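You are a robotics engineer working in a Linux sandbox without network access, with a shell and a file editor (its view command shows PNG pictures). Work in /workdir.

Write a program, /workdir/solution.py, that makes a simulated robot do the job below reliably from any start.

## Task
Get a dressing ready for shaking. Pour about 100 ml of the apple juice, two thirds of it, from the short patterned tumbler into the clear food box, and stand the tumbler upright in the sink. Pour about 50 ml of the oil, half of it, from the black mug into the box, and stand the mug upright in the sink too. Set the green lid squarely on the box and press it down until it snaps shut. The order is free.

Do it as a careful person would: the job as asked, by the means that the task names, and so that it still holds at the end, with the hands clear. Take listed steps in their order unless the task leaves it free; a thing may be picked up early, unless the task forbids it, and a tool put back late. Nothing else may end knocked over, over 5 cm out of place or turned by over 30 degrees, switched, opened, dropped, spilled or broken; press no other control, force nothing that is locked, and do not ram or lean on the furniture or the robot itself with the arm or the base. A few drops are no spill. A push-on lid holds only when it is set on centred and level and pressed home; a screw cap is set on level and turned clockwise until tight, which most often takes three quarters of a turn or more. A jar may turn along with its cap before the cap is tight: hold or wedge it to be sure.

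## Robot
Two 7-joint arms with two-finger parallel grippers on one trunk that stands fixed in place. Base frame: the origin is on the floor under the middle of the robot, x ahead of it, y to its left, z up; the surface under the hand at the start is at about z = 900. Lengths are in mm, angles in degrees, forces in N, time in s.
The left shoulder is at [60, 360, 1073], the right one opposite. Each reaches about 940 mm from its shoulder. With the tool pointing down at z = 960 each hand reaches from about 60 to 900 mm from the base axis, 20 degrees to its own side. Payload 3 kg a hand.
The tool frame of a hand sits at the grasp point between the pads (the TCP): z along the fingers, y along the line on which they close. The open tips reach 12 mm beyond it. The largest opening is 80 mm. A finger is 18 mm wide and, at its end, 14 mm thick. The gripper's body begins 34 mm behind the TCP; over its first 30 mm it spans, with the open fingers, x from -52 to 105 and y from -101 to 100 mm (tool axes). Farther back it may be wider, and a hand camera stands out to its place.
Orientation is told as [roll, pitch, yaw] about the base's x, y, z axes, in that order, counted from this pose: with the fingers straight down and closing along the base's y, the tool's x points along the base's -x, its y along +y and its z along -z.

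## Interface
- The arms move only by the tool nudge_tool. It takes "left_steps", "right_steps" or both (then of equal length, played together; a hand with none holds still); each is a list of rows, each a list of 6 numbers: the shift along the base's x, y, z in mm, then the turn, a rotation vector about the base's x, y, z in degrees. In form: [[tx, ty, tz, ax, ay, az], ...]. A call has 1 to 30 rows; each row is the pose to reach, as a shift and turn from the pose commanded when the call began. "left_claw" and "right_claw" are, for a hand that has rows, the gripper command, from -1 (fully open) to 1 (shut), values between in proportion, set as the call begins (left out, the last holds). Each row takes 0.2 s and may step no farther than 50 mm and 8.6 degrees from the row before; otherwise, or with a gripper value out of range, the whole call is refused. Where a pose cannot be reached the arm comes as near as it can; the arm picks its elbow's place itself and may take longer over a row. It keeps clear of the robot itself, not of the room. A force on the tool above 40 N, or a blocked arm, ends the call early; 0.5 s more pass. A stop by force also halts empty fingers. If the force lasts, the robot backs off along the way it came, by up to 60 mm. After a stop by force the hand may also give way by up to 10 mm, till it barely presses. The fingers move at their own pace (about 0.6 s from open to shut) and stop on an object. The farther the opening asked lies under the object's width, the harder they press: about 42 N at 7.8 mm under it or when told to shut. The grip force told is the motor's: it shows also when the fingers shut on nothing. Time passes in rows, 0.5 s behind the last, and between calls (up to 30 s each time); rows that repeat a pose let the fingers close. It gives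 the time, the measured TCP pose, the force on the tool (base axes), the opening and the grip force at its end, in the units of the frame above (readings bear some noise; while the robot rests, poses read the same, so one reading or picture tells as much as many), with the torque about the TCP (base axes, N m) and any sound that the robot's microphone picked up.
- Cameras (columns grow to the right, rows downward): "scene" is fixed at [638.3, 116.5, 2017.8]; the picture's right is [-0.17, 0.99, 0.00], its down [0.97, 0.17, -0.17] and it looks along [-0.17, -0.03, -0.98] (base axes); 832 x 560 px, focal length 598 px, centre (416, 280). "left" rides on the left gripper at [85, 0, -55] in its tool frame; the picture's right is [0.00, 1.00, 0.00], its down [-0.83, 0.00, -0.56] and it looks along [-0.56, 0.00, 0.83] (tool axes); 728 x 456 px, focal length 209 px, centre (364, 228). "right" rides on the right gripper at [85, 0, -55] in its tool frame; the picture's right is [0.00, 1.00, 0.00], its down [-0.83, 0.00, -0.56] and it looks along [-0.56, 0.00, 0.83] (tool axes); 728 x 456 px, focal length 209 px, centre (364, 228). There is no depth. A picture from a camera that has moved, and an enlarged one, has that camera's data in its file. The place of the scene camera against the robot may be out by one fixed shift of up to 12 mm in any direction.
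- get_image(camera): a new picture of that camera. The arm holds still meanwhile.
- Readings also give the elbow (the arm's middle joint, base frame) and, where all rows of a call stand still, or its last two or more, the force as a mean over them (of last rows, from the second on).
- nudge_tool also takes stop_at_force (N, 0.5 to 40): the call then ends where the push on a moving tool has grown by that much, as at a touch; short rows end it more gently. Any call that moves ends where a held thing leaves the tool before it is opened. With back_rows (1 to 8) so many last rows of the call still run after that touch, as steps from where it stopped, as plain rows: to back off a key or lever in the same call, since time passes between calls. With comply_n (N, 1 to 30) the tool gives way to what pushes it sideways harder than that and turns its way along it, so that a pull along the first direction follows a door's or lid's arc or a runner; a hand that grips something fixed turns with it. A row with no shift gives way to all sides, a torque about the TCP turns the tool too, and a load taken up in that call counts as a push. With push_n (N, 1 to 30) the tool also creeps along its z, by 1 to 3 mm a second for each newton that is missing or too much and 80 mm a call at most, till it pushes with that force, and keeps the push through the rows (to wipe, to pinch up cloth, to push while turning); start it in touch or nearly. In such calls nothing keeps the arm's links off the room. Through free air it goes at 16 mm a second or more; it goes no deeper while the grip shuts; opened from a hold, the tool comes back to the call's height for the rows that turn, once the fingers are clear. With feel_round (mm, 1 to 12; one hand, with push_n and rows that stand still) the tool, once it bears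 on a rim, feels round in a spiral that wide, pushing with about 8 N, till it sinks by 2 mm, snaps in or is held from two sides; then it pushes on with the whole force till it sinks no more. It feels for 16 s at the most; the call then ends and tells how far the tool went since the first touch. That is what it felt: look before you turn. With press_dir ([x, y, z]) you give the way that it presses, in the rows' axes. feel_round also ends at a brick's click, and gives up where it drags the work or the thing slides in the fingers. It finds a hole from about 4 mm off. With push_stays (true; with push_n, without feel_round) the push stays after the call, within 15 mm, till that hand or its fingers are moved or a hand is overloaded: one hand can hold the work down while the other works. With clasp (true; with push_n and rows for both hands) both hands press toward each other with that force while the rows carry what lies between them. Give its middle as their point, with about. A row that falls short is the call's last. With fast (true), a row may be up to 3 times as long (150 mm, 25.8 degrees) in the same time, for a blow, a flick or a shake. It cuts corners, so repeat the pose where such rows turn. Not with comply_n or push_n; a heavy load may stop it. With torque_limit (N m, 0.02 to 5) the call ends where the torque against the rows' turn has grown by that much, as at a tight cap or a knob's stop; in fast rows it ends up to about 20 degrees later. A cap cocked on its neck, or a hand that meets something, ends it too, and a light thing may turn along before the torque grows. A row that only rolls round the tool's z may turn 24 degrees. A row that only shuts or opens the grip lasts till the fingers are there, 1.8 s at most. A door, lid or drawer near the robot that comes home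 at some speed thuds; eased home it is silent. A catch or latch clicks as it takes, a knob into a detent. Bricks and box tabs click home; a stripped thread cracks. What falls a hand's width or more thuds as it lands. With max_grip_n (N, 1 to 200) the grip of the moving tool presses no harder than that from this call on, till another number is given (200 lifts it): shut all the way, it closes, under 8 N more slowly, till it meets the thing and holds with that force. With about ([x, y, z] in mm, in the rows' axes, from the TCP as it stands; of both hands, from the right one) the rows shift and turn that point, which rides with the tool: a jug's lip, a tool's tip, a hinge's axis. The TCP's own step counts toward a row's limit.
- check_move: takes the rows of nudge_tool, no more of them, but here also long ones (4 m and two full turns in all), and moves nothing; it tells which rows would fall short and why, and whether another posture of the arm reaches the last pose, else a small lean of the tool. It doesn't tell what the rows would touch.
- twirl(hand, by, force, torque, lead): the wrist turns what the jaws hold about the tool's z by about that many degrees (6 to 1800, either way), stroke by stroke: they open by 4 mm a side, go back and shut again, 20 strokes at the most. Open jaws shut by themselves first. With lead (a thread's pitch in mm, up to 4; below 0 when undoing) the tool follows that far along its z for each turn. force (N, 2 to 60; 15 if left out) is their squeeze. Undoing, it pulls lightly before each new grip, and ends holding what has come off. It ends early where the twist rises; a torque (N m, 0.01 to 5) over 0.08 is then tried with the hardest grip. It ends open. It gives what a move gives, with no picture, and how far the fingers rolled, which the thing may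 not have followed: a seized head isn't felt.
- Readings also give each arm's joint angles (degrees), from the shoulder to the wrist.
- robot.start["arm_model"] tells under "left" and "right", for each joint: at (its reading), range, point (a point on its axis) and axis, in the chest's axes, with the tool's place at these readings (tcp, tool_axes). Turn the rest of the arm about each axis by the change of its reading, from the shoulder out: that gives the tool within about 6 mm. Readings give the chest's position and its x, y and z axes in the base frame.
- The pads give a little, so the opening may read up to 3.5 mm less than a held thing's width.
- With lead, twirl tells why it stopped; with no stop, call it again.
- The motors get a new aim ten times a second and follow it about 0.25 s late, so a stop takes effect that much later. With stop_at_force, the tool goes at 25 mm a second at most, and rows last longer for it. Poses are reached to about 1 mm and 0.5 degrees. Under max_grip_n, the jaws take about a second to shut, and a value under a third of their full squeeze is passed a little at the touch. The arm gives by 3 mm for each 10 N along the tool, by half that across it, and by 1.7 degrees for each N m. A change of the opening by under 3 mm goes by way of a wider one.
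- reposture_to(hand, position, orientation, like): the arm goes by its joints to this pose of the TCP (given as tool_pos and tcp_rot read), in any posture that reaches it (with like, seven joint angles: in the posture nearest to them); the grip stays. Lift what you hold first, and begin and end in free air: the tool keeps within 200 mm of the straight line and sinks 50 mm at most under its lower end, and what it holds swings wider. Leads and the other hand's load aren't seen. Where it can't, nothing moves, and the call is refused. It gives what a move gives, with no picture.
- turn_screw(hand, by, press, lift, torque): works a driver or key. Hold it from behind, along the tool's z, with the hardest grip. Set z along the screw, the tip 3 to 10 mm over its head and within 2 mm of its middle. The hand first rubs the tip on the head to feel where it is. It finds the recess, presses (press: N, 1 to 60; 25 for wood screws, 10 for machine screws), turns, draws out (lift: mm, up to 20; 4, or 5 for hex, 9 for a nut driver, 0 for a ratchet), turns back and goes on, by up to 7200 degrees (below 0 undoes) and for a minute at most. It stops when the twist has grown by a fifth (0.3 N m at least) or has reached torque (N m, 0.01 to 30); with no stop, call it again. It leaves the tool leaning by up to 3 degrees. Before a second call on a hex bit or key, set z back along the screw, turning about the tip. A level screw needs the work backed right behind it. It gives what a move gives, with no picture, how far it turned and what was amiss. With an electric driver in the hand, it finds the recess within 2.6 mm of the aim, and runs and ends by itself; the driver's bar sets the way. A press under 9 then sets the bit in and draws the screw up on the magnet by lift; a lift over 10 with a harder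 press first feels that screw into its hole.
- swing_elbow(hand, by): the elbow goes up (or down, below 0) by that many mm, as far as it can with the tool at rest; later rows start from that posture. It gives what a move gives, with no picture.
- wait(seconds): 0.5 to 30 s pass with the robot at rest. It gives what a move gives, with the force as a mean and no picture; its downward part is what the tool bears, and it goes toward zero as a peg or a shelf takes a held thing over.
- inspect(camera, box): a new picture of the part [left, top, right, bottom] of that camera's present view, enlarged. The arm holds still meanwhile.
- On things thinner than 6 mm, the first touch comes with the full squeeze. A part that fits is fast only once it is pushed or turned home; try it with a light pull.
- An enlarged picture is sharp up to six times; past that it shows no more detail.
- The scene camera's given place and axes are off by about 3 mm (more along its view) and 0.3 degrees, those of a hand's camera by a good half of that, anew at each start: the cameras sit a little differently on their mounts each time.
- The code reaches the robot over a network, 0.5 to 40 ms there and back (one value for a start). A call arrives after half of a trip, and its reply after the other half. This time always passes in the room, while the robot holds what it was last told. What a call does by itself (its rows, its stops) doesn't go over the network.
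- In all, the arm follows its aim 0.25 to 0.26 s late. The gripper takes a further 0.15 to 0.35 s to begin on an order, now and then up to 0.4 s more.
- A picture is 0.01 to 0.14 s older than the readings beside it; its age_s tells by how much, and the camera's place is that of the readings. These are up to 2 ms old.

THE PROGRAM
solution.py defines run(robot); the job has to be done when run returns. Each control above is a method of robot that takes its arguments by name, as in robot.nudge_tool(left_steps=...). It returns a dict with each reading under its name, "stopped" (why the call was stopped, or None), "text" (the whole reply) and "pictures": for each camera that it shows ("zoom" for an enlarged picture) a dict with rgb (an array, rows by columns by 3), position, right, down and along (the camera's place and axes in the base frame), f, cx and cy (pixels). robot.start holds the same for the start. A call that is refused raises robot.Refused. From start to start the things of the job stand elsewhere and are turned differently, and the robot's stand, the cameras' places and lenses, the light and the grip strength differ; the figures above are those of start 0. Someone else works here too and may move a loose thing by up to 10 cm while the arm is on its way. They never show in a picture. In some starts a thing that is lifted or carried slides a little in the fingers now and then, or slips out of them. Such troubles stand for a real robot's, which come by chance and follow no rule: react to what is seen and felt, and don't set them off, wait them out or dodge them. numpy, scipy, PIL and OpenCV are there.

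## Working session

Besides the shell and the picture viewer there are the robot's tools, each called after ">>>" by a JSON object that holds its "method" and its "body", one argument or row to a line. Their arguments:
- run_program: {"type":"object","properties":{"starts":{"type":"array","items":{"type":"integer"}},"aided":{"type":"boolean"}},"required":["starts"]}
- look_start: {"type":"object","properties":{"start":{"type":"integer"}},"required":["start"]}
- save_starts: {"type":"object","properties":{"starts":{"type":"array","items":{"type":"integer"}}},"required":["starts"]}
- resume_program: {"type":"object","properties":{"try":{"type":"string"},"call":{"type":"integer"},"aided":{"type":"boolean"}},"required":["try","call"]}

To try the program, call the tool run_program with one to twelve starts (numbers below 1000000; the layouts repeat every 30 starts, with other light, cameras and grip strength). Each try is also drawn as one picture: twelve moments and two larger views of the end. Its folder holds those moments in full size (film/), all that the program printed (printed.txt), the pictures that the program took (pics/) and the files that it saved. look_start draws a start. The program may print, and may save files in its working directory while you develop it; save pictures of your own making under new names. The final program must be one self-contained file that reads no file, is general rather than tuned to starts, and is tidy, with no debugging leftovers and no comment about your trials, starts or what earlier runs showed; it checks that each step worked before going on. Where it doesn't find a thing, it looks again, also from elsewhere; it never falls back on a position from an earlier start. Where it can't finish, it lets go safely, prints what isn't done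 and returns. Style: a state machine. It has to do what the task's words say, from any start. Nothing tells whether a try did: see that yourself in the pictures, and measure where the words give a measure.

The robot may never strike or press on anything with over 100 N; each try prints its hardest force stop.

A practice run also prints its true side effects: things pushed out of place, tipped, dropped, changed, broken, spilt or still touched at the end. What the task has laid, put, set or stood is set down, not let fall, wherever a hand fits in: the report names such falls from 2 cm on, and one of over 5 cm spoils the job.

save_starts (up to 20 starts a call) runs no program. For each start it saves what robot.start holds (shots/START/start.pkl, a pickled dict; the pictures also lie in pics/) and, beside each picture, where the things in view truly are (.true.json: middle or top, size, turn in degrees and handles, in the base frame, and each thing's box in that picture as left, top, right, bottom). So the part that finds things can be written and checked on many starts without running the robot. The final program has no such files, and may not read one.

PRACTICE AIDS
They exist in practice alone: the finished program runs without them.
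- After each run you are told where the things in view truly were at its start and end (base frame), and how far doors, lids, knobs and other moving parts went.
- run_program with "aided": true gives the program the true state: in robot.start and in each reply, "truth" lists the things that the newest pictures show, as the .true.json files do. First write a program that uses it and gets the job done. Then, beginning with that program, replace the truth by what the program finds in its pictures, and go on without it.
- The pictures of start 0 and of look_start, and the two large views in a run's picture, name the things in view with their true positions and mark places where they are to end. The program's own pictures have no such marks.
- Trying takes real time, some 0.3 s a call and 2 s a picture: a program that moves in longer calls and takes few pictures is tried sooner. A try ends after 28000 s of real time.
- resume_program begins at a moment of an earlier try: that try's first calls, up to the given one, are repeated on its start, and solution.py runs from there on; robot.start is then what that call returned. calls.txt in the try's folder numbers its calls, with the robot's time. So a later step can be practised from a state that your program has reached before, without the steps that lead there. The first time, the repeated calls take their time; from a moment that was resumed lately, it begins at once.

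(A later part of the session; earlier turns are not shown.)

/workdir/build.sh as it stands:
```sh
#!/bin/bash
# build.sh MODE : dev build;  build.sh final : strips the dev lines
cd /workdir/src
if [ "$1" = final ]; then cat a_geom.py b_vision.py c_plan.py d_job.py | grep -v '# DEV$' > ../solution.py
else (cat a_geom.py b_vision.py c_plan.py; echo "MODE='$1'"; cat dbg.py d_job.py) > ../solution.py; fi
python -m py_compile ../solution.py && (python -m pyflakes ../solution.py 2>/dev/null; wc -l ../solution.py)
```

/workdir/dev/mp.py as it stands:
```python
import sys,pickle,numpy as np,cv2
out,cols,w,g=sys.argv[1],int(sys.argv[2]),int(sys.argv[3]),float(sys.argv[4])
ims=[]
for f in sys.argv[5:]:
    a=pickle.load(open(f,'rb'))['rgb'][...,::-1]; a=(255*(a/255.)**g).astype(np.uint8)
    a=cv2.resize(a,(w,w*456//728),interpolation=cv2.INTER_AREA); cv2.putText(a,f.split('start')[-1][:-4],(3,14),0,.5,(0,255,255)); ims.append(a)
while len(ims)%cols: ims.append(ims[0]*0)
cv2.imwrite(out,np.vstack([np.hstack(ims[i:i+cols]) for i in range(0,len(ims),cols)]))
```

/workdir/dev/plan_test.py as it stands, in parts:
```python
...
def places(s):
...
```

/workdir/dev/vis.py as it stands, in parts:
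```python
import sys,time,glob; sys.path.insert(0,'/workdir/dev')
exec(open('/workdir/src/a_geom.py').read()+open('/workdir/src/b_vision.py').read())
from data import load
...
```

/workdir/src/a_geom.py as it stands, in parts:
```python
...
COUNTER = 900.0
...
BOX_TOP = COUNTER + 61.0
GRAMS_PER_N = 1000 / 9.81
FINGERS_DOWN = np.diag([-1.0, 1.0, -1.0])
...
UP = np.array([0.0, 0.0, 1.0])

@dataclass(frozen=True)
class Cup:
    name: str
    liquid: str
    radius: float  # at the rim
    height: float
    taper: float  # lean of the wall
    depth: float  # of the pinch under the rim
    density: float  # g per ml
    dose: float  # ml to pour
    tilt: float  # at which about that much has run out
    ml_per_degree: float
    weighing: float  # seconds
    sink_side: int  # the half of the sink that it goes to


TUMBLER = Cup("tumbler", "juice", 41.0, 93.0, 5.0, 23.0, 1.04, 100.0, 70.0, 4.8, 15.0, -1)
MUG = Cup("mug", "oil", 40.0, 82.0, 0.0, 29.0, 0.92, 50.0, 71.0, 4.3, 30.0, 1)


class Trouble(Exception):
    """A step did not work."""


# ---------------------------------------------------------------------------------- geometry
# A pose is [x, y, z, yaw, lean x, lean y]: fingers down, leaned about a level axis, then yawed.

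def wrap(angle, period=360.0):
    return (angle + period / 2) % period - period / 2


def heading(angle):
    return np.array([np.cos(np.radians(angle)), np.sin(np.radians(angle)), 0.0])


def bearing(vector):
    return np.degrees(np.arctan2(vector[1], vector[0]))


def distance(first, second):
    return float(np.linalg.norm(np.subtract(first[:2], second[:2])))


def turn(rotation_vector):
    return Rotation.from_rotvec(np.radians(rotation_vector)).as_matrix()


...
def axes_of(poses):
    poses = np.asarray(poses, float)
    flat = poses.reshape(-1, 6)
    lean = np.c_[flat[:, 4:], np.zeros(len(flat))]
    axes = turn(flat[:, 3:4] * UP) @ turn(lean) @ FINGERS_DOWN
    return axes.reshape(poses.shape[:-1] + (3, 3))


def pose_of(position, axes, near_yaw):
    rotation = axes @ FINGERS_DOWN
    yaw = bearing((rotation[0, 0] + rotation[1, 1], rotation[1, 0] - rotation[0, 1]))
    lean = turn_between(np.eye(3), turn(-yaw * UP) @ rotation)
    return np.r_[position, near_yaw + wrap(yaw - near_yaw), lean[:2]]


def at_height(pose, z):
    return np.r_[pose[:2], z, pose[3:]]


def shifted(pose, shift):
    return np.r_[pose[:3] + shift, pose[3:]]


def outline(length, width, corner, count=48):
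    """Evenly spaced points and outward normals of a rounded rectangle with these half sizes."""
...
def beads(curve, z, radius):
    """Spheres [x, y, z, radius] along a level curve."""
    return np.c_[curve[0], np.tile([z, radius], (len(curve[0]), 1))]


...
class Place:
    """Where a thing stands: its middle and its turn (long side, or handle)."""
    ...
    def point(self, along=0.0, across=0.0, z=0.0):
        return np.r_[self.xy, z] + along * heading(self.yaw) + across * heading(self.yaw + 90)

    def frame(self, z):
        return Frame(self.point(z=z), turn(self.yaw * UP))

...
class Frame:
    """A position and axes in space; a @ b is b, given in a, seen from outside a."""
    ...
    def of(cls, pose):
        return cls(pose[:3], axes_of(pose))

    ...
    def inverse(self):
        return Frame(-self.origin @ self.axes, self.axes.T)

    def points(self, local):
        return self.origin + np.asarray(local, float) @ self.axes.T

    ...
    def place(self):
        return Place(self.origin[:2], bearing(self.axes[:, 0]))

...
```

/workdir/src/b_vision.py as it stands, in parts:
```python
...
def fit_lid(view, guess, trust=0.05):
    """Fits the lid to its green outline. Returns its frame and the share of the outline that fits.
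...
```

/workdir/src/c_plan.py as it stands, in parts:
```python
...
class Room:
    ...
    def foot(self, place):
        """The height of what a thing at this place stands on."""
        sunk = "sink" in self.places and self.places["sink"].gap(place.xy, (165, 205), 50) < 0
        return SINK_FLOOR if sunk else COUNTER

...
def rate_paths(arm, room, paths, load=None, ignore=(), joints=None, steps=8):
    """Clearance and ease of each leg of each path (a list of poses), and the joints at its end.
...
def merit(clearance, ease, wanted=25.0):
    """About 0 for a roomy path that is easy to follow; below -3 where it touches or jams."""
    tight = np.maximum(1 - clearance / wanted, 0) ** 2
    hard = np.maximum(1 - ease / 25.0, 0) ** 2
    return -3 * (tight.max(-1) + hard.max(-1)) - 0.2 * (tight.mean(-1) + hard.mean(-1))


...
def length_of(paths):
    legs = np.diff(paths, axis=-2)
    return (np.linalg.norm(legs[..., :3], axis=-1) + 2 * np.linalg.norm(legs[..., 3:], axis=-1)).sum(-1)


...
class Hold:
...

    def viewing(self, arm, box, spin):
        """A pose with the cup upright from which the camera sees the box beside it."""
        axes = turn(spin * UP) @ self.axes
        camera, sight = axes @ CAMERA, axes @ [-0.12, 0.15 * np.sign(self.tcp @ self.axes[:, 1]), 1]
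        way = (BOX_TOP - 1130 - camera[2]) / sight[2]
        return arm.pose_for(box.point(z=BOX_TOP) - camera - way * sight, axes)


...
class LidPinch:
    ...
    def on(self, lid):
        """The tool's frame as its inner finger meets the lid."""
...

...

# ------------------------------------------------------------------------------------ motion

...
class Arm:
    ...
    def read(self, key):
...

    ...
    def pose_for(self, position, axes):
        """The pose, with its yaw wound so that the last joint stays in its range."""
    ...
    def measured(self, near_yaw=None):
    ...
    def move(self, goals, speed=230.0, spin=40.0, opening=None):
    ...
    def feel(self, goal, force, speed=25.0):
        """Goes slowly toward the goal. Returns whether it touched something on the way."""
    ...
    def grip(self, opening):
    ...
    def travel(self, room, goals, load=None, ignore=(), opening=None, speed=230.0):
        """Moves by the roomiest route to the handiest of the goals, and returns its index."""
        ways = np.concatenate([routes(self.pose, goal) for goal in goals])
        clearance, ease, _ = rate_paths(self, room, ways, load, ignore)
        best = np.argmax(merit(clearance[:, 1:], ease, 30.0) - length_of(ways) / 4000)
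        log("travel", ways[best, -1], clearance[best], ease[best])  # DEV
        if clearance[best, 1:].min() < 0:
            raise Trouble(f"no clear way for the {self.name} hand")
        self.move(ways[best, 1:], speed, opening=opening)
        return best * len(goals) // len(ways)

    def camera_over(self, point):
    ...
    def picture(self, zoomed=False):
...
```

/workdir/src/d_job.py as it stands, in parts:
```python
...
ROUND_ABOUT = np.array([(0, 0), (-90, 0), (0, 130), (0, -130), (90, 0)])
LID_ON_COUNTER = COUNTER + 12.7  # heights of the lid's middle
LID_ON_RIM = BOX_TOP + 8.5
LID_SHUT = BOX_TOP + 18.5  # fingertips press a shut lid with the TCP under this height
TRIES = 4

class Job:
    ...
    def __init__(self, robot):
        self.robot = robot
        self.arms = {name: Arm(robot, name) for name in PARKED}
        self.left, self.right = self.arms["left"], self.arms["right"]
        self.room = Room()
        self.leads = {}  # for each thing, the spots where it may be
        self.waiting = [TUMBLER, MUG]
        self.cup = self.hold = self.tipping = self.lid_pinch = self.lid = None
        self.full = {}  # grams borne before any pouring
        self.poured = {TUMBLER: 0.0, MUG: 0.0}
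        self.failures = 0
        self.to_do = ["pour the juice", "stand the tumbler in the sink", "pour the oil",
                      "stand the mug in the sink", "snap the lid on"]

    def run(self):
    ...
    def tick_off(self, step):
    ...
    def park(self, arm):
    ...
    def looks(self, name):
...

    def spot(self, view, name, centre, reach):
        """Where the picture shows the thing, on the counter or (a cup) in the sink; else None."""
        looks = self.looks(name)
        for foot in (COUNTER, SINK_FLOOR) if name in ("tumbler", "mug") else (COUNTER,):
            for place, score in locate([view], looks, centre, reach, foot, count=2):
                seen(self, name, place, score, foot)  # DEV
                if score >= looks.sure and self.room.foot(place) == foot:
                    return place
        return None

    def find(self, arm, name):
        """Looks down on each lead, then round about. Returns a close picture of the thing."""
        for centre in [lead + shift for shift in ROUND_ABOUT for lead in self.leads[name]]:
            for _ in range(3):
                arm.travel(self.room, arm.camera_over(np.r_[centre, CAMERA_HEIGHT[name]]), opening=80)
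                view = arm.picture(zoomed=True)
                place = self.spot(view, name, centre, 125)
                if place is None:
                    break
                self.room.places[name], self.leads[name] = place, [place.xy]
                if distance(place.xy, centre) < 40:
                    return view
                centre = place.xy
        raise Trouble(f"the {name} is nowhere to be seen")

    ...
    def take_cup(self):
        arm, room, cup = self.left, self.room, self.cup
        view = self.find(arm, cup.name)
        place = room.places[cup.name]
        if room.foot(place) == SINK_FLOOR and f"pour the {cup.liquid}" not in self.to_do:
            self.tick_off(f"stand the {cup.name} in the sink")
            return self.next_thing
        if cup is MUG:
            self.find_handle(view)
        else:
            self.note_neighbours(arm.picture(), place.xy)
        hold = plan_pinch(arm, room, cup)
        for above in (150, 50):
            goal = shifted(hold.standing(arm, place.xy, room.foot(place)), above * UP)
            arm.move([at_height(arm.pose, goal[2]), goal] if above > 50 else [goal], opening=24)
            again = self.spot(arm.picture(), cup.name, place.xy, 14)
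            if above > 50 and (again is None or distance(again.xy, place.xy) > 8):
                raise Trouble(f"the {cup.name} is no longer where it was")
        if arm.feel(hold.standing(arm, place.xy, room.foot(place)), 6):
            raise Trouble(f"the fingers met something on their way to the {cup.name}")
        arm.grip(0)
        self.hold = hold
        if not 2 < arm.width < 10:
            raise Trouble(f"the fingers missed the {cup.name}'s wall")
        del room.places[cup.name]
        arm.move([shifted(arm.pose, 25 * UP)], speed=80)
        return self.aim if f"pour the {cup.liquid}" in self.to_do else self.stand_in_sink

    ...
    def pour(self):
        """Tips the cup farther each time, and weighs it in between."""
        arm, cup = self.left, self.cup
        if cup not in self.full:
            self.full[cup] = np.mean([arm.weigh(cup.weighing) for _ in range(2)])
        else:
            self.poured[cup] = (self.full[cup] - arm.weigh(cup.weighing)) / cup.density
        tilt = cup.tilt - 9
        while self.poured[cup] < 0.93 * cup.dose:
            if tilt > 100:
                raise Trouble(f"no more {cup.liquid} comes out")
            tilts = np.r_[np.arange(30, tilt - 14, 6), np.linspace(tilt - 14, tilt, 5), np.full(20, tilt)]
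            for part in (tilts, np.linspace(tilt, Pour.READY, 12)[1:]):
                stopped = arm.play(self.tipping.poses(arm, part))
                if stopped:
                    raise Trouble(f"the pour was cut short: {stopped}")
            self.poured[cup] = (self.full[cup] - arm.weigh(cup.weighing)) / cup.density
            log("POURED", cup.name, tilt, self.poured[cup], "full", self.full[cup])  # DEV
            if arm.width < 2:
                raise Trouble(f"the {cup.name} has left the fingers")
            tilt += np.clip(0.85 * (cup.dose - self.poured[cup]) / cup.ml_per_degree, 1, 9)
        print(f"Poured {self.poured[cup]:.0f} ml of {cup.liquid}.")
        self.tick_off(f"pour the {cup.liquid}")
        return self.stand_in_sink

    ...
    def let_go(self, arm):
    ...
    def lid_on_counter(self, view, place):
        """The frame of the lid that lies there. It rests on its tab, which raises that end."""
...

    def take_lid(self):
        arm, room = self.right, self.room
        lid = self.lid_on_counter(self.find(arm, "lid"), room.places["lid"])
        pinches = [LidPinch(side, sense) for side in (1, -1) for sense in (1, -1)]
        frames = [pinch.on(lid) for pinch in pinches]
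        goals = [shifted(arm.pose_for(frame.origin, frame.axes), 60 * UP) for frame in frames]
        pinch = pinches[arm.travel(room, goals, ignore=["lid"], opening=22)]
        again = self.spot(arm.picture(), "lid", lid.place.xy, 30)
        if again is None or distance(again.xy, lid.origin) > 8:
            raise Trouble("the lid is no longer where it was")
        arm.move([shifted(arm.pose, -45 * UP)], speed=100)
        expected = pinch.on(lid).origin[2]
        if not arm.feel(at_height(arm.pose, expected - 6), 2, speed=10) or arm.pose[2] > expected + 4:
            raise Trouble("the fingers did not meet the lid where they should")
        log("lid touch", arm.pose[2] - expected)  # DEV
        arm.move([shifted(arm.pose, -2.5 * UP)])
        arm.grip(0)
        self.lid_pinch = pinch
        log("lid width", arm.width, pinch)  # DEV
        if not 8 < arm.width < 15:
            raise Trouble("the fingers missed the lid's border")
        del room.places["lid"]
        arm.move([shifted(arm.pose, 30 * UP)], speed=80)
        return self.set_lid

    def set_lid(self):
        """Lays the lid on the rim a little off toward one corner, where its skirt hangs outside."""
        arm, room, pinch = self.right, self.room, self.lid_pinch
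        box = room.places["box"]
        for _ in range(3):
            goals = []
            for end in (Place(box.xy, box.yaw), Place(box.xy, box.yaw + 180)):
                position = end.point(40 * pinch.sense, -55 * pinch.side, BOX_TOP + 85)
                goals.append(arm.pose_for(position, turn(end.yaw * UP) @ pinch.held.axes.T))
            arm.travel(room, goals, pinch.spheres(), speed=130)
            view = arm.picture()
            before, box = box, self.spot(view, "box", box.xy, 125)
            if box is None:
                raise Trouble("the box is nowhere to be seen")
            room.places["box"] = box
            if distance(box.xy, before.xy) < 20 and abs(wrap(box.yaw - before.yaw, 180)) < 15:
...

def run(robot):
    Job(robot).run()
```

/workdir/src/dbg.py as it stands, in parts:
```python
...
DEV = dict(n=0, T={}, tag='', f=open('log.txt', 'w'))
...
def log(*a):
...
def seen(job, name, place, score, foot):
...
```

>>> {"method": "run_program", "body": {
  "starts": [0,1,2,3],
  "aided": true
}}

```text
start 0: the program ran to its end; ended at 71 s after 35 calls; force stops 0; side effects: none; picture: runs/026_start0/film.png
truly, at the start (base frame, mm): patterned tumbler middle [752.0, 59.0, 946.0], turned -78.0 degrees; food box middle [477.0, -135.0, 930.0], turned 19.0 degrees; sink bowl top [721.0, 408.0, 750.0], turned -90.0 degrees; mug middle [379.0, 406.0, 941.0], turned -174.0 degrees; beer bottle middle [676.0, 124.0, 1004.0], turned -90.0 degrees; table fork middle [549.0, 162.0, 907.0], turned -17.0 degrees; lid middle [490.0, -321.0, 913.0], turned -90.0 degrees; dish drainer middle [798.0, -177.0, 950.0], turned -90.0 degrees; mixer tap spout middle [929.0, 528.0, 1170.0], turned to 24.0 degrees (shut 0.0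, open 60.0); dish brush middle [589.0, 75.0, 922.0], turned -24.0 degrees; tall glass middle [810.0, 125.0, 964.0], turned -82.0 degrees; sink plug middle [465.0, 630.0, 913.0], turned -90.0 degrees
truly, at the end (base frame, mm): patterned tumbler middle [752.0, 59.0, 946.0], turned -78.0 degrees; food box middle [479.0, -136.0, 930.0], turned 20.0 degrees; sink bowl top [721.0, 408.0, 750.0], turned -90.0 degrees; mug middle [379.0, 406.0, 941.0], turned -174.0 degrees; sink plug middle [465.0, 630.0, 913.0], turned -90.0 degrees; table fork middle [549.0, 162.0, 907.0], turned -17.0 degrees; beer bottle middle [676.0, 124.0, 1004.0], turned -90.0 degrees
truly, parts that move: mixer tap spout turns from 0 (shut) to 60 (open) degrees: 24 at the start, 24 to 24 on the way, 24 at the end; soap pump slides from 0 (shut) to 11 (open) mm: -0 at the start, -0 to -0 on the way, -0 at the end; relief valve slides from 0 (shut) to 8 (open) mm: -0 at the start, -0 to -0 on the way, -0 at the end; sprayer plunger slides from 0 (shut) to 85 (open) mm: 0 at the start, 0 to 0 on the way, 0 at the end; thumb lever turns from 0 (shut) to 14 (open) degrees: -0 at the start, -0 to -0 on the way, -0 at the end; dishwasher program dial turns from 0 (shut) to 240 (open) degrees: 0 at the start, 0 to 0 on the way, 0 at the end
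All done.

start 1: the program ran to its end; ended at 70 s after 35 calls; force stops 0; side effects: none; picture: runs/026_start1/film.png
truly, at the start (base frame, mm): patterned tumbler middle [652.0, 59.0, 946.0], turned -78.0 degrees; food box middle [434.0, -132.0, 930.0], turned -90.0 degrees; sink bowl top [621.0, 408.0, 750.0], turned -90.0 degrees; mug middle [318.0, 503.0, 941.0], turned 179.0 degrees; dish drainer middle [698.0, -177.0, 950.0], turned -90.0 degrees; beer bottle middle [576.0, 124.0, 1004.0], turned -90.0 degrees; dish brush middle [489.0, 75.0, 922.0], turned -24.0 degrees; table fork middle [449.0, 162.0, 907.0], turned -17.0 degrees; tall glass middle [710.0, 125.0, 964.0], turned -82.0 degrees; pressure sprayer bottle middle [891.0, 39.0, 993.0], turned -90.0 degrees; lid middle [390.0, -321.0, 913.0], turned -90.0 degrees; tall glass middle [810.0, 128.0, 964.0], turned -65.0 degrees; soap pump middle [868.0, 177.0, 1056.0], slid to -0.0 (shut 0.0, open 11.0); mixer tap spout middle [829.0, 528.0, 1170.0], turned to 24.0 degrees (shut 0.0, open 60.0); pump collar middle [872.0, 181.0, 973.0], turned -86.0 degrees
truly, at the end (base frame, mm): patterned tumbler middle [652.0, 59.0, 946.0], turned -78.0 degrees; food box middle [433.0, -133.0, 930.0], turned -91.0 degrees; sink bowl top [621.0, 408.0, 750.0], turned -90.0 degrees; sink plug middle [365.0, 630.0, 913.0], turned -90.0 degrees; mixer tap spout middle [829.0, 528.0, 1170.0], turned to 24.0 degrees (shut 0.0, open 60.0); beer bottle middle [576.0, 124.0, 1004.0], turned -90.0 degrees; table fork middle [449.0, 162.0, 907.0], turned -17.0 degrees; relief valve middle [628.0, -563.0, 960.0], slid to -0.0 (shut 0.0, open 8.0); funnel middle [605.0, -715.0, 962.0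], turned -90.0 degrees
truly, parts that move: soap pump slides from 0 (shut) to 11 (open) mm: -0 at the start, -0 to -0 on the way, -0 at the end; mixer tap spout turns from 0 (shut) to 60 (open) degrees: 24 at the start, 24 to 24 on the way, 24 at the end; relief valve slides from 0 (shut) to 8 (open) mm: -0 at the start, -0 to -0 on the way, -0 at the end; sprayer plunger slides from 0 (shut) to 85 (open) mm: 0 at the start, 0 to 0 on the way, 0 at the end
All done.

start 2: the program ran to its end; ended at 50 s after 28 calls; force stops 0; side effects: drainer is still touched; picture: runs/026_start2/film.png
truly, at the start (base frame, mm): patterned tumbler middle [752.0, 109.0, 946.0], turned -78.0 degrees; food box middle [582.0, -79.0, 930.0], turned 86.0 degrees; sink bowl top [721.0, 458.0, 750.0], turned -90.0 degrees; mug middle [377.0, 363.0, 941.0], turned 124.0 degrees; table fork middle [549.0, 212.0, 907.0], turned -17.0 degrees; beer bottle middle [676.0, 174.0, 1004.0], turned -90.0 degrees; lid middle [490.0, -271.0, 913.0], turned -90.0 degrees; dish brush middle [589.0, 125.0, 922.0], turned -24.0 degrees; dish drainer middle [798.0, -127.0, 950.0], turned -90.0 degrees; sink plug middle [465.0, 680.0, 913.0], turned -90.0 degrees; tall glass middle [810.0, 175.0, 964.0], turned -82.0 degrees
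truly, at the end (base frame, mm): patterned tumbler middle [752.0, 109.0, 946.0], turned -78.0 degrees; food box middle [582.0, -79.0, 930.0], turned 86.0 degrees; sink bowl top [721.0, 458.0, 750.0], turned -90.0 degrees; mug middle [377.0, 363.0, 941.0], turned 124.0 degrees; lid middle [586.0, -77.0, 969.0], turned -95.0 degrees; dish brush middle [589.0, 125.0, 922.0], turned -24.0 degrees; beer bottle middle [676.0, 174.0, 1004.0], turned -90.0 degrees; dish drainer middle [802.0, -127.0, 950.0], turned -90.0 degrees; table fork middle [549.0, 212.0, 907.0], turned -17.0 degrees; tall glass middle [810.0, 175.0, 964.0], turned -82.0 degrees; tall glass middle [910.0, 178.0, 964.0], turned -65.0 degrees; pressure sprayer bottle middle [991.0, 89.0, 993.0], turned -90.0 degrees; soap pump middle [968.0, 227.0, 1056.0], slid to -0.0 (shut 0.0, open 11.0); pump collar middle [972.0, 230.0, 973.0], turned -86.0 degrees; soap dispenser middle [972.0, 230.0, 965.0], turned -86.0 degrees; sink plug middle [465.0, 680.0, 913.0], turned -90.0 degrees
truly, parts that move: relief valve slides from 0 (shut) to 8 (open) mm: -0 at the start, -0 to -0 on the way, -0 at the end; sprayer plunger slides from 0 (shut) to 85 (open) mm: 0 at the start, 0 to 0 on the way, 0 at the end; soap pump slides from 0 (shut) to 11 (open) mm: -0 at the start, -0 to -0 on the way, -0 at the end
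seat_lid: the fingers met something beside the lid
Not done: snap the lid on

start 3: the program ran to its end; ended at 72 s after 35 calls; force stops 0; side effects: none; picture: runs/026_start3/film.png
truly, at the start (base frame, mm): patterned tumbler middle [752.0, 9.0, 946.0], turned -78.0 degrees; food box middle [427.0, -178.0, 930.0], turned 38.0 degrees; sink bowl top [721.0, 358.0, 750.0], turned -90.0 degrees; mug middle [384.0, 431.0, 941.0], turned -150.0 degrees; lid middle [490.0, -371.0, 913.0], turned -90.0 degrees; beer bottle middle [676.0, 74.0, 1004.0], turned -90.0 degrees; dish brush middle [589.0, 25.0, 922.0], turned -24.0 degrees; mixer tap spout middle [929.0, 478.0, 1170.0], turned to 24.0 degrees (shut 0.0, open 60.0); table fork middle [549.0, 112.0, 907.0], turned -17.0 degrees; dish drainer middle [798.0, -227.0, 950.0], turned -90.0 degrees; tall glass middle [810.0, 75.0, 964.0], turned -82.0 degrees; soap pump middle [968.0, 127.0, 1056.0], slid to -0.0 (shut 0.0, open 11.0)
truly, at the end (base frame, mm): patterned tumbler middle [752.0, 9.0, 946.0], turned -78.0 degrees; food box middle [432.0, -177.0, 930.0], turned 39.0 degrees; sink bowl top [721.0, 358.0, 750.0], turned -90.0 degrees; mug middle [384.0, 431.0, 941.0], turned -150.0 degrees; sink plug middle [465.0, 580.0, 913.0], turned -90.0 degrees; spoon middle [475.0, 750.0, 909.0], turned -78.0 degrees
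truly, parts that move: mixer tap spout turns from 0 (shut) to 60 (open) degrees: 24 at the start, 24 to 24 on the way, 24 at the end; soap pump slides from 0 (shut) to 11 (open) mm: -0 at the start, -0 to -0 on the way, -0 at the end; relief valve slides from 0 (shut) to 8 (open) mm: -0 at the start, -0 to -0 on the way, -0 at the end; sprayer plunger slides from 0 (shut) to 85 (open) mm: 0 at the start, 0 to 0 on the way, 0 at the end; thumb lever turns from 0 (shut) to 14 (open) degrees: -0 at the start, -0 to -0 on the way, -0 at the end; dishwasher power button slides from 0 (shut) to 2 (open) mm: -0 at the start, -0 to -0 on the way, -0 at the end; dishwasher program dial turns from 0 (shut) to 240 (open) degrees: 0 at the start, 0 to 0 on the way, 0 at the end
All done.
```

```bash
cd /workdir; for s in 0 1 2 3; do echo "#### $s"; sed -n '/take_lid/,$p' runs/026_start$s/log.txt | cut -c1-170; done
```

```text
#### 0
== take_lid 16.9
travel [ 558.1 -318.8 1089.2   -0.     0.    20. ] [367.  251.4 114.9 114.9] [58.1 50.5 51.3 64.9]
   seen 4 lid [ 490.2 -319.7] 88.0 score 0.63 900.0 err (array([ 0.2,  1.3, -2. ]), 3)
   seen 4 lid [ 489.9 -320.6] 90.13 score 0.95 4.4 err (array([-0.1,  0.4,  0.1]), 3)
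travel [ 531.9 -321.3  989.7  -89.8   -4.     2.7] [114.9 101.   92.7  38.8] [64.9 51.4 26.7 26.8]
   seen 5 lid [ 488.4 -321.1] 89.0 score 0.6 900.0 err (array([-1.6, -0.1, -1. ]), 3)
lid touch -0.38
lid width 10.5 LidPinch(side=-1, sense=-1)
== set_lid 32.8
travel [ 530.3 -172.9 1046.    18.6    0.     0. ] [18.8 60.6 52.3 38.3] [26.8 32.  44.4 45.2]
   seen 6 box [ 476.3 -132.9] 19.2 score 0.41 900.0 err [-0.7  2.1  0.2]
   seen 6 lid [ 544.9 -213.8] -161.84 score 0.9 1.7 err (array([0.9, 0.2, 0.2]), 1)
lid set 4.44
   LID-BOX 7 a -5.9 v 7.3 z 966.0 dyaw 1.0 tilt 8 lidyaw 20.0
== seat_lid 46.3
pushed -4.0 False
   moved food box [ 477. -135.  930.] -> [ 479. -136.  930.] 20.0 tilt 0
   LID-BOX 8 a 0.0 v 0.0 z 961.0 dyaw 0.0 tilt 0 lidyaw 20.0
== press_lid 56.7
  NOTE t 64.0 ['heard: snap'] stopped in row 22 (right hand): the force on the tool changed by as much as was asked; the [ 476.1 -132.   976.3]
pressed 976.3 True
   LID-BOX 9 a 0.0 v 0.0 z 959.0 dyaw 0.0 tilt 0 lidyaw 20.0
== finish 65.7
travel [ 450.  430. 1220.    0.    0.    0.] [224.3 224.3 224.3 224.3] [48.2 48.2 48.2 48.2]
travel [ 330. -640. 1280.    0.    0.    0.] [ 51.9  99.8 270.8 367. ] [37.6 32.2 35.2 58.4]
#### 1
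== take_lid 17.3
travel [ 450.  -320.  1089.2    0.     0.    20. ] [367.  249.9 140.  140. ] [58.3 43.3 41.6 44. ]
   seen 4 lid [ 389.5 -319.4] 90.0 score 0.69 900.0 err (array([-0.5,  1.6,  0. ]), 3)
   seen 4 lid [ 389.4 -322.3] 90.12 score 0.91 4.79 err (array([-0.6, -1.3,  0.1]), 3)
travel [ 431.4 -323.1  989.7   90.2    4.    -2.7] [140.  125.4 114.1  48.9] [44.  32.5 26.4 20.2]
   seen 5 lid [ 390.  -317.7] 91.0 score 0.61 900.0 err (array([0. , 3.3, 1. ]), 3)
lid touch -0.48
lid width 10.8 LidPinch(side=-1, sense=1)
== set_lid 33.3
travel [ 379.1  -92.7 1046.    88.5    0.     0. ] [17.8 69.6 68.8 56.6] [19.1 25.1 25.6 29.1]
   seen 6 box [ 433.9 -130.5] 87.9 score 0.43 900.0 err [-0.1  1.5 -2.1]
   seen 6 lid [334.6 -90.3] 88.66 score 0.68 1.21 err (array([-1.4,  1.7, -0.3]), 1)
lid set 0.39
   LID-BOX 7 a -4.1 v 3.9 z 969.0 dyaw -1.0 tilt 0 lidyaw -92.0
== seat_lid 45.5
pushed -4.0 False
   LID-BOX 8 a 0.0 v 0.0 z 961.0 dyaw -1.0 tilt 0 lidyaw -91.0
== press_lid 56.0
  NOTE t 63.3 ['heard: snap'] stopped in row 23 (right hand): the force on the tool changed by as much as was asked; the [ 435.5 -129.5  976.3]
pressed 976.3 True
   LID-BOX 9 a 0.0 v 0.0 z 959.0 dyaw 0.0 tilt 0 lidyaw -91.0
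== finish 64.8
travel [ 450.  430. 1220.    0.    0.    0.] [198.4 198.4 198.4 198.4] [48.1 48.1 48.1 48.1]
travel [ 330. -640. 1280.    0.    0.    0.] [ 51.9  99.8 270.8 367. ] [31.2 28.4 33.2 58.4]
#### 2
== take_lid 17.0
travel [ 548.2 -271.4 1089.2    0.     0.    20. ] [367.  256.9 120.  120. ] [58.5 49.1 49.7 64. ]
   seen 4 lid [ 489.2 -269.3] 90.0 score 0.69 900.0 err (array([-0.8,  1.7,  0. ]), 3)
   seen 4 lid [ 489.4 -272.2] 90.52 score 0.91 5.04 err (array([-0.6, -1.2,  0.5]), 3)
travel [ 531.4 -272.6  989.7   90.6    4.    -2.7] [120.  103.8  93.   38.8] [64.  51.  44.1 38.8]
   seen 5 lid [ 489.4 -269.6] 90.0 score 0.64 900.0 err (array([-0.6,  1.4,  0. ]), 3)
lid touch -0.28
lid width 11.0 LidPinch(side=-1, sense=1)
== set_lid 33.2
travel [ 526.8  -36.4 1046.    85.5    0.     0. ] [18.9 69.8 69.2 56.6] [37.9 44.5 49.5 57.6]
   seen 6 box [580.6 -78.5] 85.5 score 0.38 900.0 err [-1.4  0.5 -0.5]
   seen 6 lid [481.7 -30.5] 86.34 score 0.72 2.53 err (array([-1.3,  0.5,  0.3]), 1)
lid set 0.6
   moved dish drainer [ 798. -127.  950.] -> [ 801. -127.  950.] -90.0 tilt 0
   LID-BOX 7 a -2.3 v 3.9 z 969.0 dyaw -1.0 tilt 0 lidyaw -95.0
== seat_lid 45.8
   LID-BOX 8 a -2.3 v 3.9 z 969.0 dyaw -1.0 tilt 0 lidyaw -95.0
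   LID-BOX 9 a -2.3 v 3.9 z 969.0 dyaw -1.0 tilt 0 lidyaw -95.0
#### 3
== take_lid 17.1
travel [ 550.4 -372.  1089.2    0.     0.    20. ] [367.  246.8 120.  120. ] [58.2 51.4 51.9 63.1]
   seen 4 lid [ 492.  -369.3] 90.0 score 0.64 900.0 err (array([2. , 1.7, 0. ]), 3)
   seen 4 lid [ 491.9 -372.2] 90.14 score 0.97 4.36 err (array([ 1.9, -1.2,  0.1]), 3)
travel [ 533.9 -372.9  989.7  -89.8   -4.     2.7] [120.  103.7  92.9  38.8] [63.1 51.1 31.7 31.8]
   seen 5 lid [ 487.8 -373. ] 88.0 score 0.6 900.0 err (array([-2.2, -2. , -2. ]), 3)
lid touch -0.18
lid width 10.9 LidPinch(side=-1, sense=-1)
== set_lid 32.8
travel [ 493.4 -198.6 1046.    38.1    0.     0. ] [19.1 67.2 57.7 45.5] [31.8 38.  38.2 37.1]
   seen 6 box [ 429.5 -177. ] 38.1 score 0.44 900.0 err [2.5 1.  0.1]
   seen 6 lid [ 521.8 -232.6] -143.06 score 0.74 2.27 err (array([ 2.8,  0.4, -1.1]), 2)
lid set 0.96
   LID-BOX 7 a -2.7 v 4.7 z 967.0 dyaw 1.0 tilt 7 lidyaw 39.0
== seat_lid 47.2
pushed -4.0 False
   moved food box [ 427. -178.  930.] -> [ 432. -178.  930.] 39.0 tilt 0
   LID-BOX 8 a 0.0 v 0.0 z 961.0 dyaw 0.0 tilt 0 lidyaw 39.0
== press_lid 57.8
  NOTE t 65.3 ['heard: snap'] stopped in row 23 (right hand): the force on the tool changed by as much as was asked; the [ 429.1 -177.3  976.3]
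pressed 976.3 True
   LID-BOX 9 a 0.0 v 0.0 z 959.0 dyaw 0.0 tilt 0 lidyaw 39.0
== finish 66.8
travel [ 450.  430. 1220.    0.    0.    0.] [224.2 224.2 224.2 224.2] [48.2 48.2 48.2 48.2]
travel [ 330. -640. 1280.    0.    0.    0.] [ 51.9  99.8 265.8 367. ] [26.8 26.9 33.4 58.4]
```

```bash
cd /workdir; python dev/mp.py dev/m.png 2 728 0.7 runs/026_start[0123]/06_set_lid.pkl
```

```text
(no output)
```

View /workdir/dev/m.png

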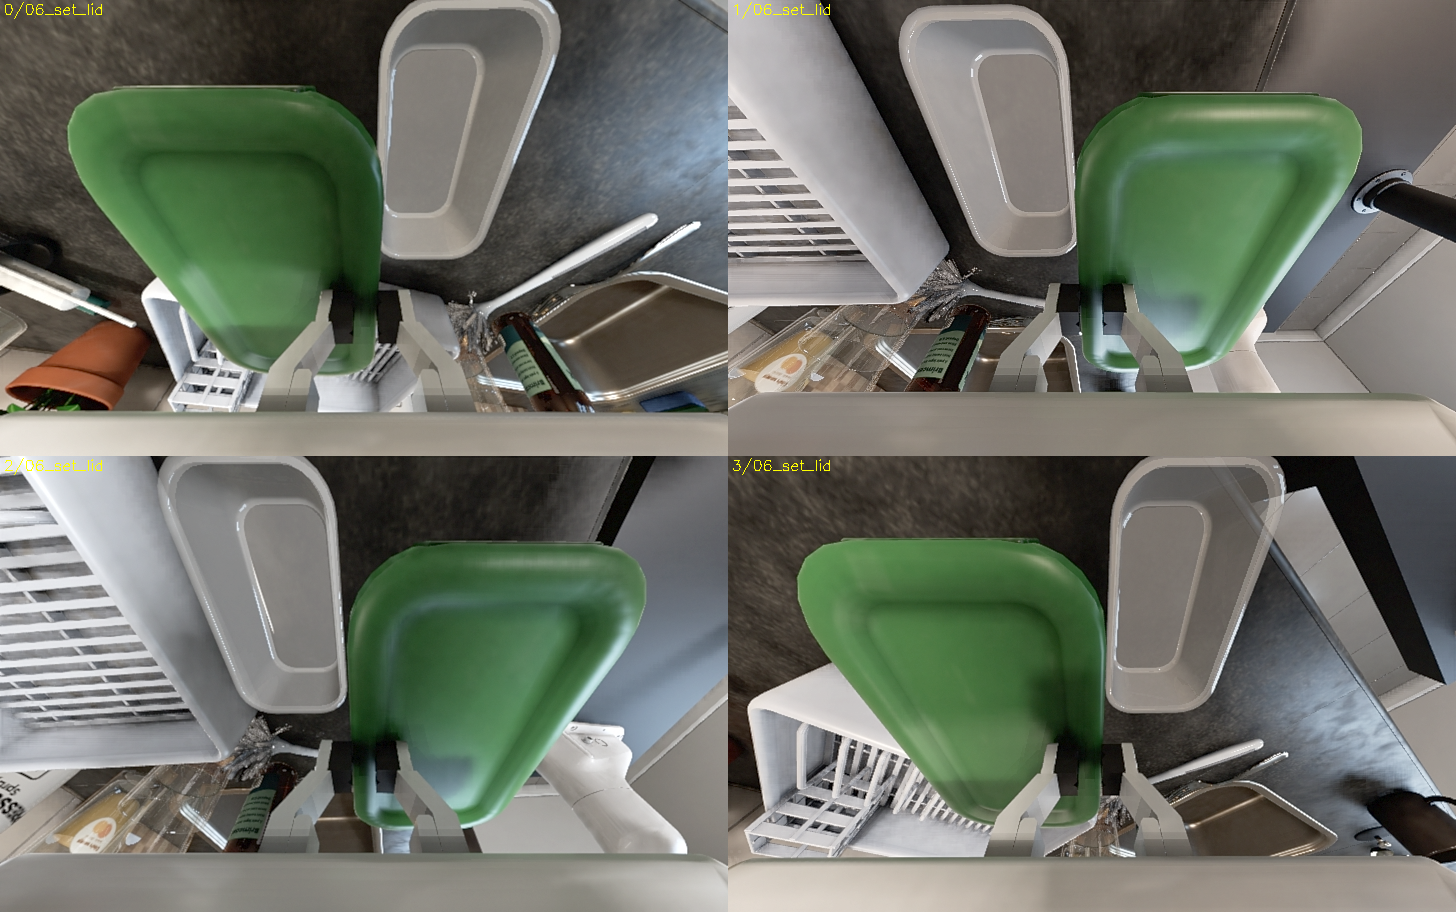

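```bash
cd /workdir; python - <<'E'
s=open('src/c_plan.py').read()
def rep(a,b):
    global s
    assert s.count(a)==1,(s.count(a),a)
    s=s.replace(a,b)
old=s[s.index("@dataclass\nclass LidPinch"):s.index("# ------------------------------------------------------------------------------------ motion")]
rep(old,'''@dataclass
class LidPinch:
    """A pinch on the raised border of one of the lid's long sides.

    The lid's x points to its tab, and a box's yaw to the end that the tab is to lie on.
    """
    side: int
    sense: int

    @property
    def held(self):
        """The lid's frame in the tool's frame, once the fingers have shut."""
        axes = FINGERS_DOWN @ turn(90 * (1 - self.sense) * UP)
        return Frame(np.array([0, -43.3 * self.side * self.sense, 17.7]), axes)

    def spheres(self):
        local = beads(outline(78, 40, 21, 16), 0, 12)
        return np.c_[self.held.points(local[:, :3]), local[:, 3]]

    def taking(self, arm, lid):
        """The pose at which the inner finger meets the lid."""
        tool = lid @ Frame(np.array([0, 42.0 * self.side, 17.0]), turn([-4 * self.side, 0, 0]) @ self.held.axes.T)
        return arm.pose_for(tool.origin, tool.axes)

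    def viewing(self, arm, box):
        """A pose from which the camera sees the box beside the held lid."""
        position = box.point(25 * self.sense, -68 * self.side, BOX_TOP + 85)
        return arm.pose_for(position, turn(box.yaw * UP) @ self.held.axes.T)

    def laying(self, arm, box, held):
        """The pose that lays the lid on the rim a little off, its skirt outside at the near corner."""
        tool = Place(box.point(5.0, 4.5 * self.side)[:2], box.yaw).frame(LID_ON_RIM) @ held.inverse()
        return arm.pose_for(tool.origin, tool.axes)


def nudge_poses(arm, box, end, side, near_yaw):
    """Where shut fingers begin and end a push on that corner of the lid, toward the middle."""
    diagonal = box.yaw + bearing((end, side))
    corner = box.point(76.2 * end, 40.2 * side, BOX_TOP + 7)
    poses = [arm.pose_for(corner, turn(yaw * UP) @ FINGERS_DOWN) for yaw in (diagonal, diagonal + 180)]
    pose = min(poses, key=lambda pose: abs(pose[3] - near_yaw))
    return shifted(pose, 22 * heading(diagonal)), shifted(pose, -4 * heading(diagonal))


def plan_lid(arm, room, pinches, lid=None):
    """The pinch (on the lying lid, if one is given) and the way round that leave the hand most room."""
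    box = room.places["box"]
    cases = [(pinch, Place(box.xy, box.yaw + more)) for pinch in pinches for more in (0, 180)]
    paths = []
    for pinch, end in cases:
        start = pinch.taking(arm, lid) if lid else arm.pose
        laying = pinch.laying(arm, end, pinch.held)
        nudging = nudge_poses(arm, end, 1, pinch.side, laying[3])[0]
        high = [at_height(pose, BOX_TOP + 85) for pose in (start, laying, nudging)]
        paths.append([arm.pose, high[0], start, high[0], pinch.viewing(arm, end), high[1], laying, high[2], nudging])
    paths = np.array(paths)
    clearance, ease, _ = rate_paths(arm, room, paths, ignore=["lid", "box"])
    clearance[:, 1:3] += 15  # the fingers are meant to come near the counter
    scores = merit(clearance, ease, 35.0) - length_of(paths) / 4000
    log("lidplan", scores, cases[np.argmax(scores)], clearance[np.argmax(scores)], ease[np.argmax(scores)])  # DEV
    return cases[np.argmax(scores)]


''')
rep('''    def viewing(self, arm, box, spin):''','''    def righted(self, pose):
        """The pose turned so that the cup is upright."""
        spin = pose_of(pose[:3], axes_of(pose) @ self.axes.T @ FINGERS_DOWN, 0)[3]
        return pose_of(pose[:3], turn(spin * UP) @ self.axes, pose[3])

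    def viewing(self, arm, box, spin):''')
rep('''"""Moves by the roomiest route to the handiest of the goals, and returns its index."""''','''"""Moves by the roomiest route to the handiest of the goals."""''')
rep('''        return best * len(goals) // len(ways)
''','')
open('src/c_plan.py','w').write(s)

s=open('src/a_geom.py').read()
rep('''GRAMS_PER_N =''','''LID_ON_COUNTER = COUNTER + 12.7  # heights of the lid's middle
LID_ON_RIM = BOX_TOP + 8.5
GRAMS_PER_N =''')
open('src/a_geom.py','w').write(s)

s=open('src/d_job.py').read()
rep('''LID_ON_COUNTER = COUNTER + 12.7  # heights of the lid's middle
LID_ON_RIM = BOX_TOP + 8.5
LID_SHUT = BOX_TOP + 18.5  # fingertips press a shut lid with the TCP under this height
''','''LID_SEATED = BOX_TOP + 22.0  # fingertips meet the middle of such a lid with the TCP under these heights
LID_SHUT = BOX_TOP + 17.5
''')
rep('''        self.cup = self.hold = self.tipping = self.lid_pinch = self.lid = None
''','''        self.cup = self.tipping = None
        self.hold = self.lid_pinch = None  # how the left hand holds a cup, and the right one the lid
        self.taken_from = None  # the pose at which the held thing was gripped
        self.corners = []  # of the lid on the box, yet to be nudged
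''')
rep('''                if score >= looks.sure and self.room.foot(place) == foot:
''','''                sure = looks.sure * (0.75 if expected and distance(place.xy, centre) < 10 else 1)
                if score >= sure and self.room.foot(place) == foot:
''')
rep('''    def spot(self, view, name, centre, reach):
''','''    def spot(self, view, name, centre, reach, expected=True):
''')
rep('''self.spot(view, name, centre, 125)
''','''self.spot(view, name, centre, 125, expected=False)
''')
rep('''        self.hold = hold
''','''        self.hold, self.taken_from = hold, arm.pose
''')
old=s[s.index("    def take_lid(self):"):s.index("def run(robot)")]
rep(old,'''    def take_lid(self):
        arm, room = self.right, self.room
        lid = self.lid_on_counter(self.find(arm, "lid"), room.places["lid"])
        pinch, _ = plan_lid(arm, room, [LidPinch(side, sense) for side in (1, -1) for sense in (1, -1)], lid)
        touch = pinch.taking(arm, lid)
        arm.travel(room, [shifted(touch, 60 * UP)], ignore=["lid"], opening=22)
        again = self.spot(arm.picture(), "lid", lid.place.xy, 30)
        if again is None or distance(again.xy, lid.origin) > 8:
            raise Trouble("the lid is no longer where it was")
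        arm.move([shifted(touch, 15 * UP)], speed=100)
        if not arm.feel(shifted(touch, -6 * UP), 2, speed=10) or arm.pose[2] > touch[2] + 4:
            raise Trouble("the fingers did not meet the lid where they should")
        log("lid touch", arm.pose[2] - touch[2])  # DEV
        arm.move([shifted(arm.pose, -2.5 * UP)])
        arm.grip(0)
        self.lid_pinch, self.taken_from = pinch, arm.pose
        log("lid width", arm.width, pinch)  # DEV
        if not self.holds_lid():
            raise Trouble("the fingers missed the lid's border")
        del room.places["lid"]
        arm.move([shifted(arm.pose, 30 * UP)], speed=80)
        return self.lay_lid

    def lay_lid(self):
        """Measures box and lid in one picture, and lays the lid on the rim."""
        arm, room, pinch = self.right, self.room, self.lid_pinch
        _, box = plan_lid(arm, room, [pinch])
        arm.travel(room, [pinch.viewing(arm, box)], pinch.spheres(), speed=130)
        view = arm.picture()
        found = self.spot(view, "box", box.xy, 125) or self.search_box()
        room.places["box"] = found = Place(found.xy, box.yaw + wrap(found.yaw - box.yaw, 180))
        if distance(found.xy, box.xy) > 20 or abs(found.yaw - box.yaw) > 15:
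            raise Trouble("the box is no longer where it was")
        tool = Frame.of(arm.measured())
        lid, share = fit_lid(view, tool @ pinch.held)
        seen(self, "lid", lid.place, share, lid.tilt)  # DEV
        if share < 0.3:
            raise Trouble("the lid's outline is not to be made out")
        goal = pinch.laying(arm, found, tool.inverse() @ lid)
        goal[3] = arm.pose[3] + wrap(goal[3] - arm.pose[3])
        arm.move([at_height(goal, arm.pose[2]), shifted(goal, 15 * UP)], speed=100)
        if not arm.feel(shifted(goal, -16 * UP), 1.5, speed=10):
            raise Trouble("the lid did not meet the box")
        log("lid set", arm.pose[2] - goal[2])  # DEV
        self.corners = [(1, pinch.side), (-1, -pinch.side), (1, -pinch.side), (-1, pinch.side)]
        self.let_go(arm)
        arm.picture()  # DEV
        return self.seat_lid

    def search_box(self):
        """Looks for the box from higher up and from several sides, with the lid in the hand."""
        arm, box, pinch = self.right, self.room.places["box"], self.lid_pinch
        for shift in ROUND_ABOUT:
            goal = shifted(pinch.viewing(arm, box), np.r_[0.7 * shift, 110])
            arm.travel(self.room, [goal], pinch.spheres(), speed=130)
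            found = self.spot(arm.picture(), "box", box.xy, 140, expected=False)
            if found:
                self.room.places["box"] = found
                raise Trouble("the box was hidden")
        raise Trouble("the box is nowhere to be seen")

    def seat_lid(self):
        """Nudges the overhanging corner inward, so that the far skirt drops over the rim."""
        arm, box = self.right, self.room.places["box"]
        outside, inside = nudge_poses(arm, box, *self.corners.pop(0), arm.pose[3])
        arm.move([shifted(outside, 45 * UP)], opening=0)
        if arm.feel(outside, 3):
            raise Trouble("the fingers met something beside the lid")
        arm.feel(inside, 5, speed=10)
        log("pushed", distance(arm.pose, inside), arm.heard_snap)  # DEV
        arm.move([outside, shifted(outside, 45 * UP)], speed=80)
        arm.picture()  # DEV
        return self.press_lid

    def press_lid(self):
        """Feels whether the lid lies seated, then presses it till it snaps."""
        arm, box = self.right, self.room.places["box"]
        over = np.r_[box.xy, BOX_TOP + 40, arm.pose[3], 0, 0]
        arm.move([at_height(over, arm.pose[2]), over], speed=100, opening=0)
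        if not arm.feel(at_height(over, BOX_TOP + 5), 3, speed=10):
            self.corners = []
            raise Trouble("there is no lid on the box")
        log("touched", arm.pose[2])  # DEV
        if arm.pose[2] > LID_SEATED:
            raise Trouble("the lid still rides on the rim")
        for force in (14, 22, 30):
            arm.feel(at_height(over, BOX_TOP), force, speed=7.5)
            log("pressed", force, arm.pose[2], arm.heard_snap)  # DEV
            if arm.heard_snap or arm.pose[2] < LID_SHUT:
                self.tick_off("snap the lid on")
                arm.move([at_height(over, BOX_TOP + 60)], speed=100)
                arm.picture()  # DEV
                return self.finish
        raise Trouble("the lid does not snap")

    # Recovering and ending

    def holds_cup(self):
        return self.hold is not None and 2 < self.left.width < 10

    def holds_lid(self):
        return self.lid_pinch is not None and 7 < self.right.width < 16

    def after_trouble(self, state):
        self.left.picture(); self.right.picture()  # DEV
        self.failures += 1
        if state == self.finish:
            return None
        if state == self.survey:
            return self.survey if self.failures < TRIES else self.finish
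        if self.failures > TRIES + 4:
            return self.finish
        return self.recover_cup if self.cup else self.recover_lid

    def back_off(self, arm, name, was_held):
        """Opens the empty hand and raises it. What it has lost is sought under it first."""
        if was_held:
            self.leads[name] = [arm.pose[:2], *self.leads[name][:1]]
        self.let_go(arm)
        arm.move([at_height(arm.pose, max(arm.pose[2], COUNTER + 200))], speed=120)

    def recover_cup(self):
        arm, cup = self.left, self.cup
        if not self.holds_cup():
            self.back_off(arm, cup.name, self.hold is not None)
            return self.take_cup if self.failures <= TRIES else self.next_thing
        arm.move([shifted(self.hold.righted(arm.pose), 40 * UP)], speed=80, spin=25)
        if self.failures <= TRIES and f"pour the {cup.liquid}" in self.to_do:
            return self.aim
        return self.stand_in_sink if self.failures <= TRIES + 2 else self.put_back

    def recover_lid(self):
        arm = self.right
        if self.holds_lid():
            arm.move([at_height(arm.pose, max(arm.pose[2], BOX_TOP + 85))], speed=80)
            return self.lay_lid if self.failures <= TRIES else self.put_back
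        if self.corners:
            arm.move([at_height(arm.pose, BOX_TOP + 55)], speed=80)
            return self.seat_lid
        self.back_off(arm, "lid", self.lid_pinch is not None)
        return self.take_lid if self.failures <= TRIES else self.finish

    def put_back(self):
        """Sets the held thing down where it was taken from."""
        arm, load = (self.left, self.hold) if self.cup else (self.right, self.lid_pinch)
        arm.travel(self.room, [shifted(self.taken_from, 35 * UP)], load.spheres(), speed=130)
        arm.feel(shifted(self.taken_from, -15 * UP), 3, speed=15)
        self.let_go(arm)
        if self.cup:
            self.room.places[self.cup.name] = Place(self.leads[self.cup.name][0])
        return self.next_thing if self.cup else self.finish

    def finish(self):
        for arm in self.arms.values():
            self.park(arm)
        return None


''')
rep('''        if not 2 < arm.width < 10:
''','''        if not self.holds_cup():
''')
rep('''            if arm.width < 2:
''','''            if not self.holds_cup():
''')
open('src/d_job.py','w').write(s)
E
./build.sh dry
```

```text
1298 ../solution.py
```

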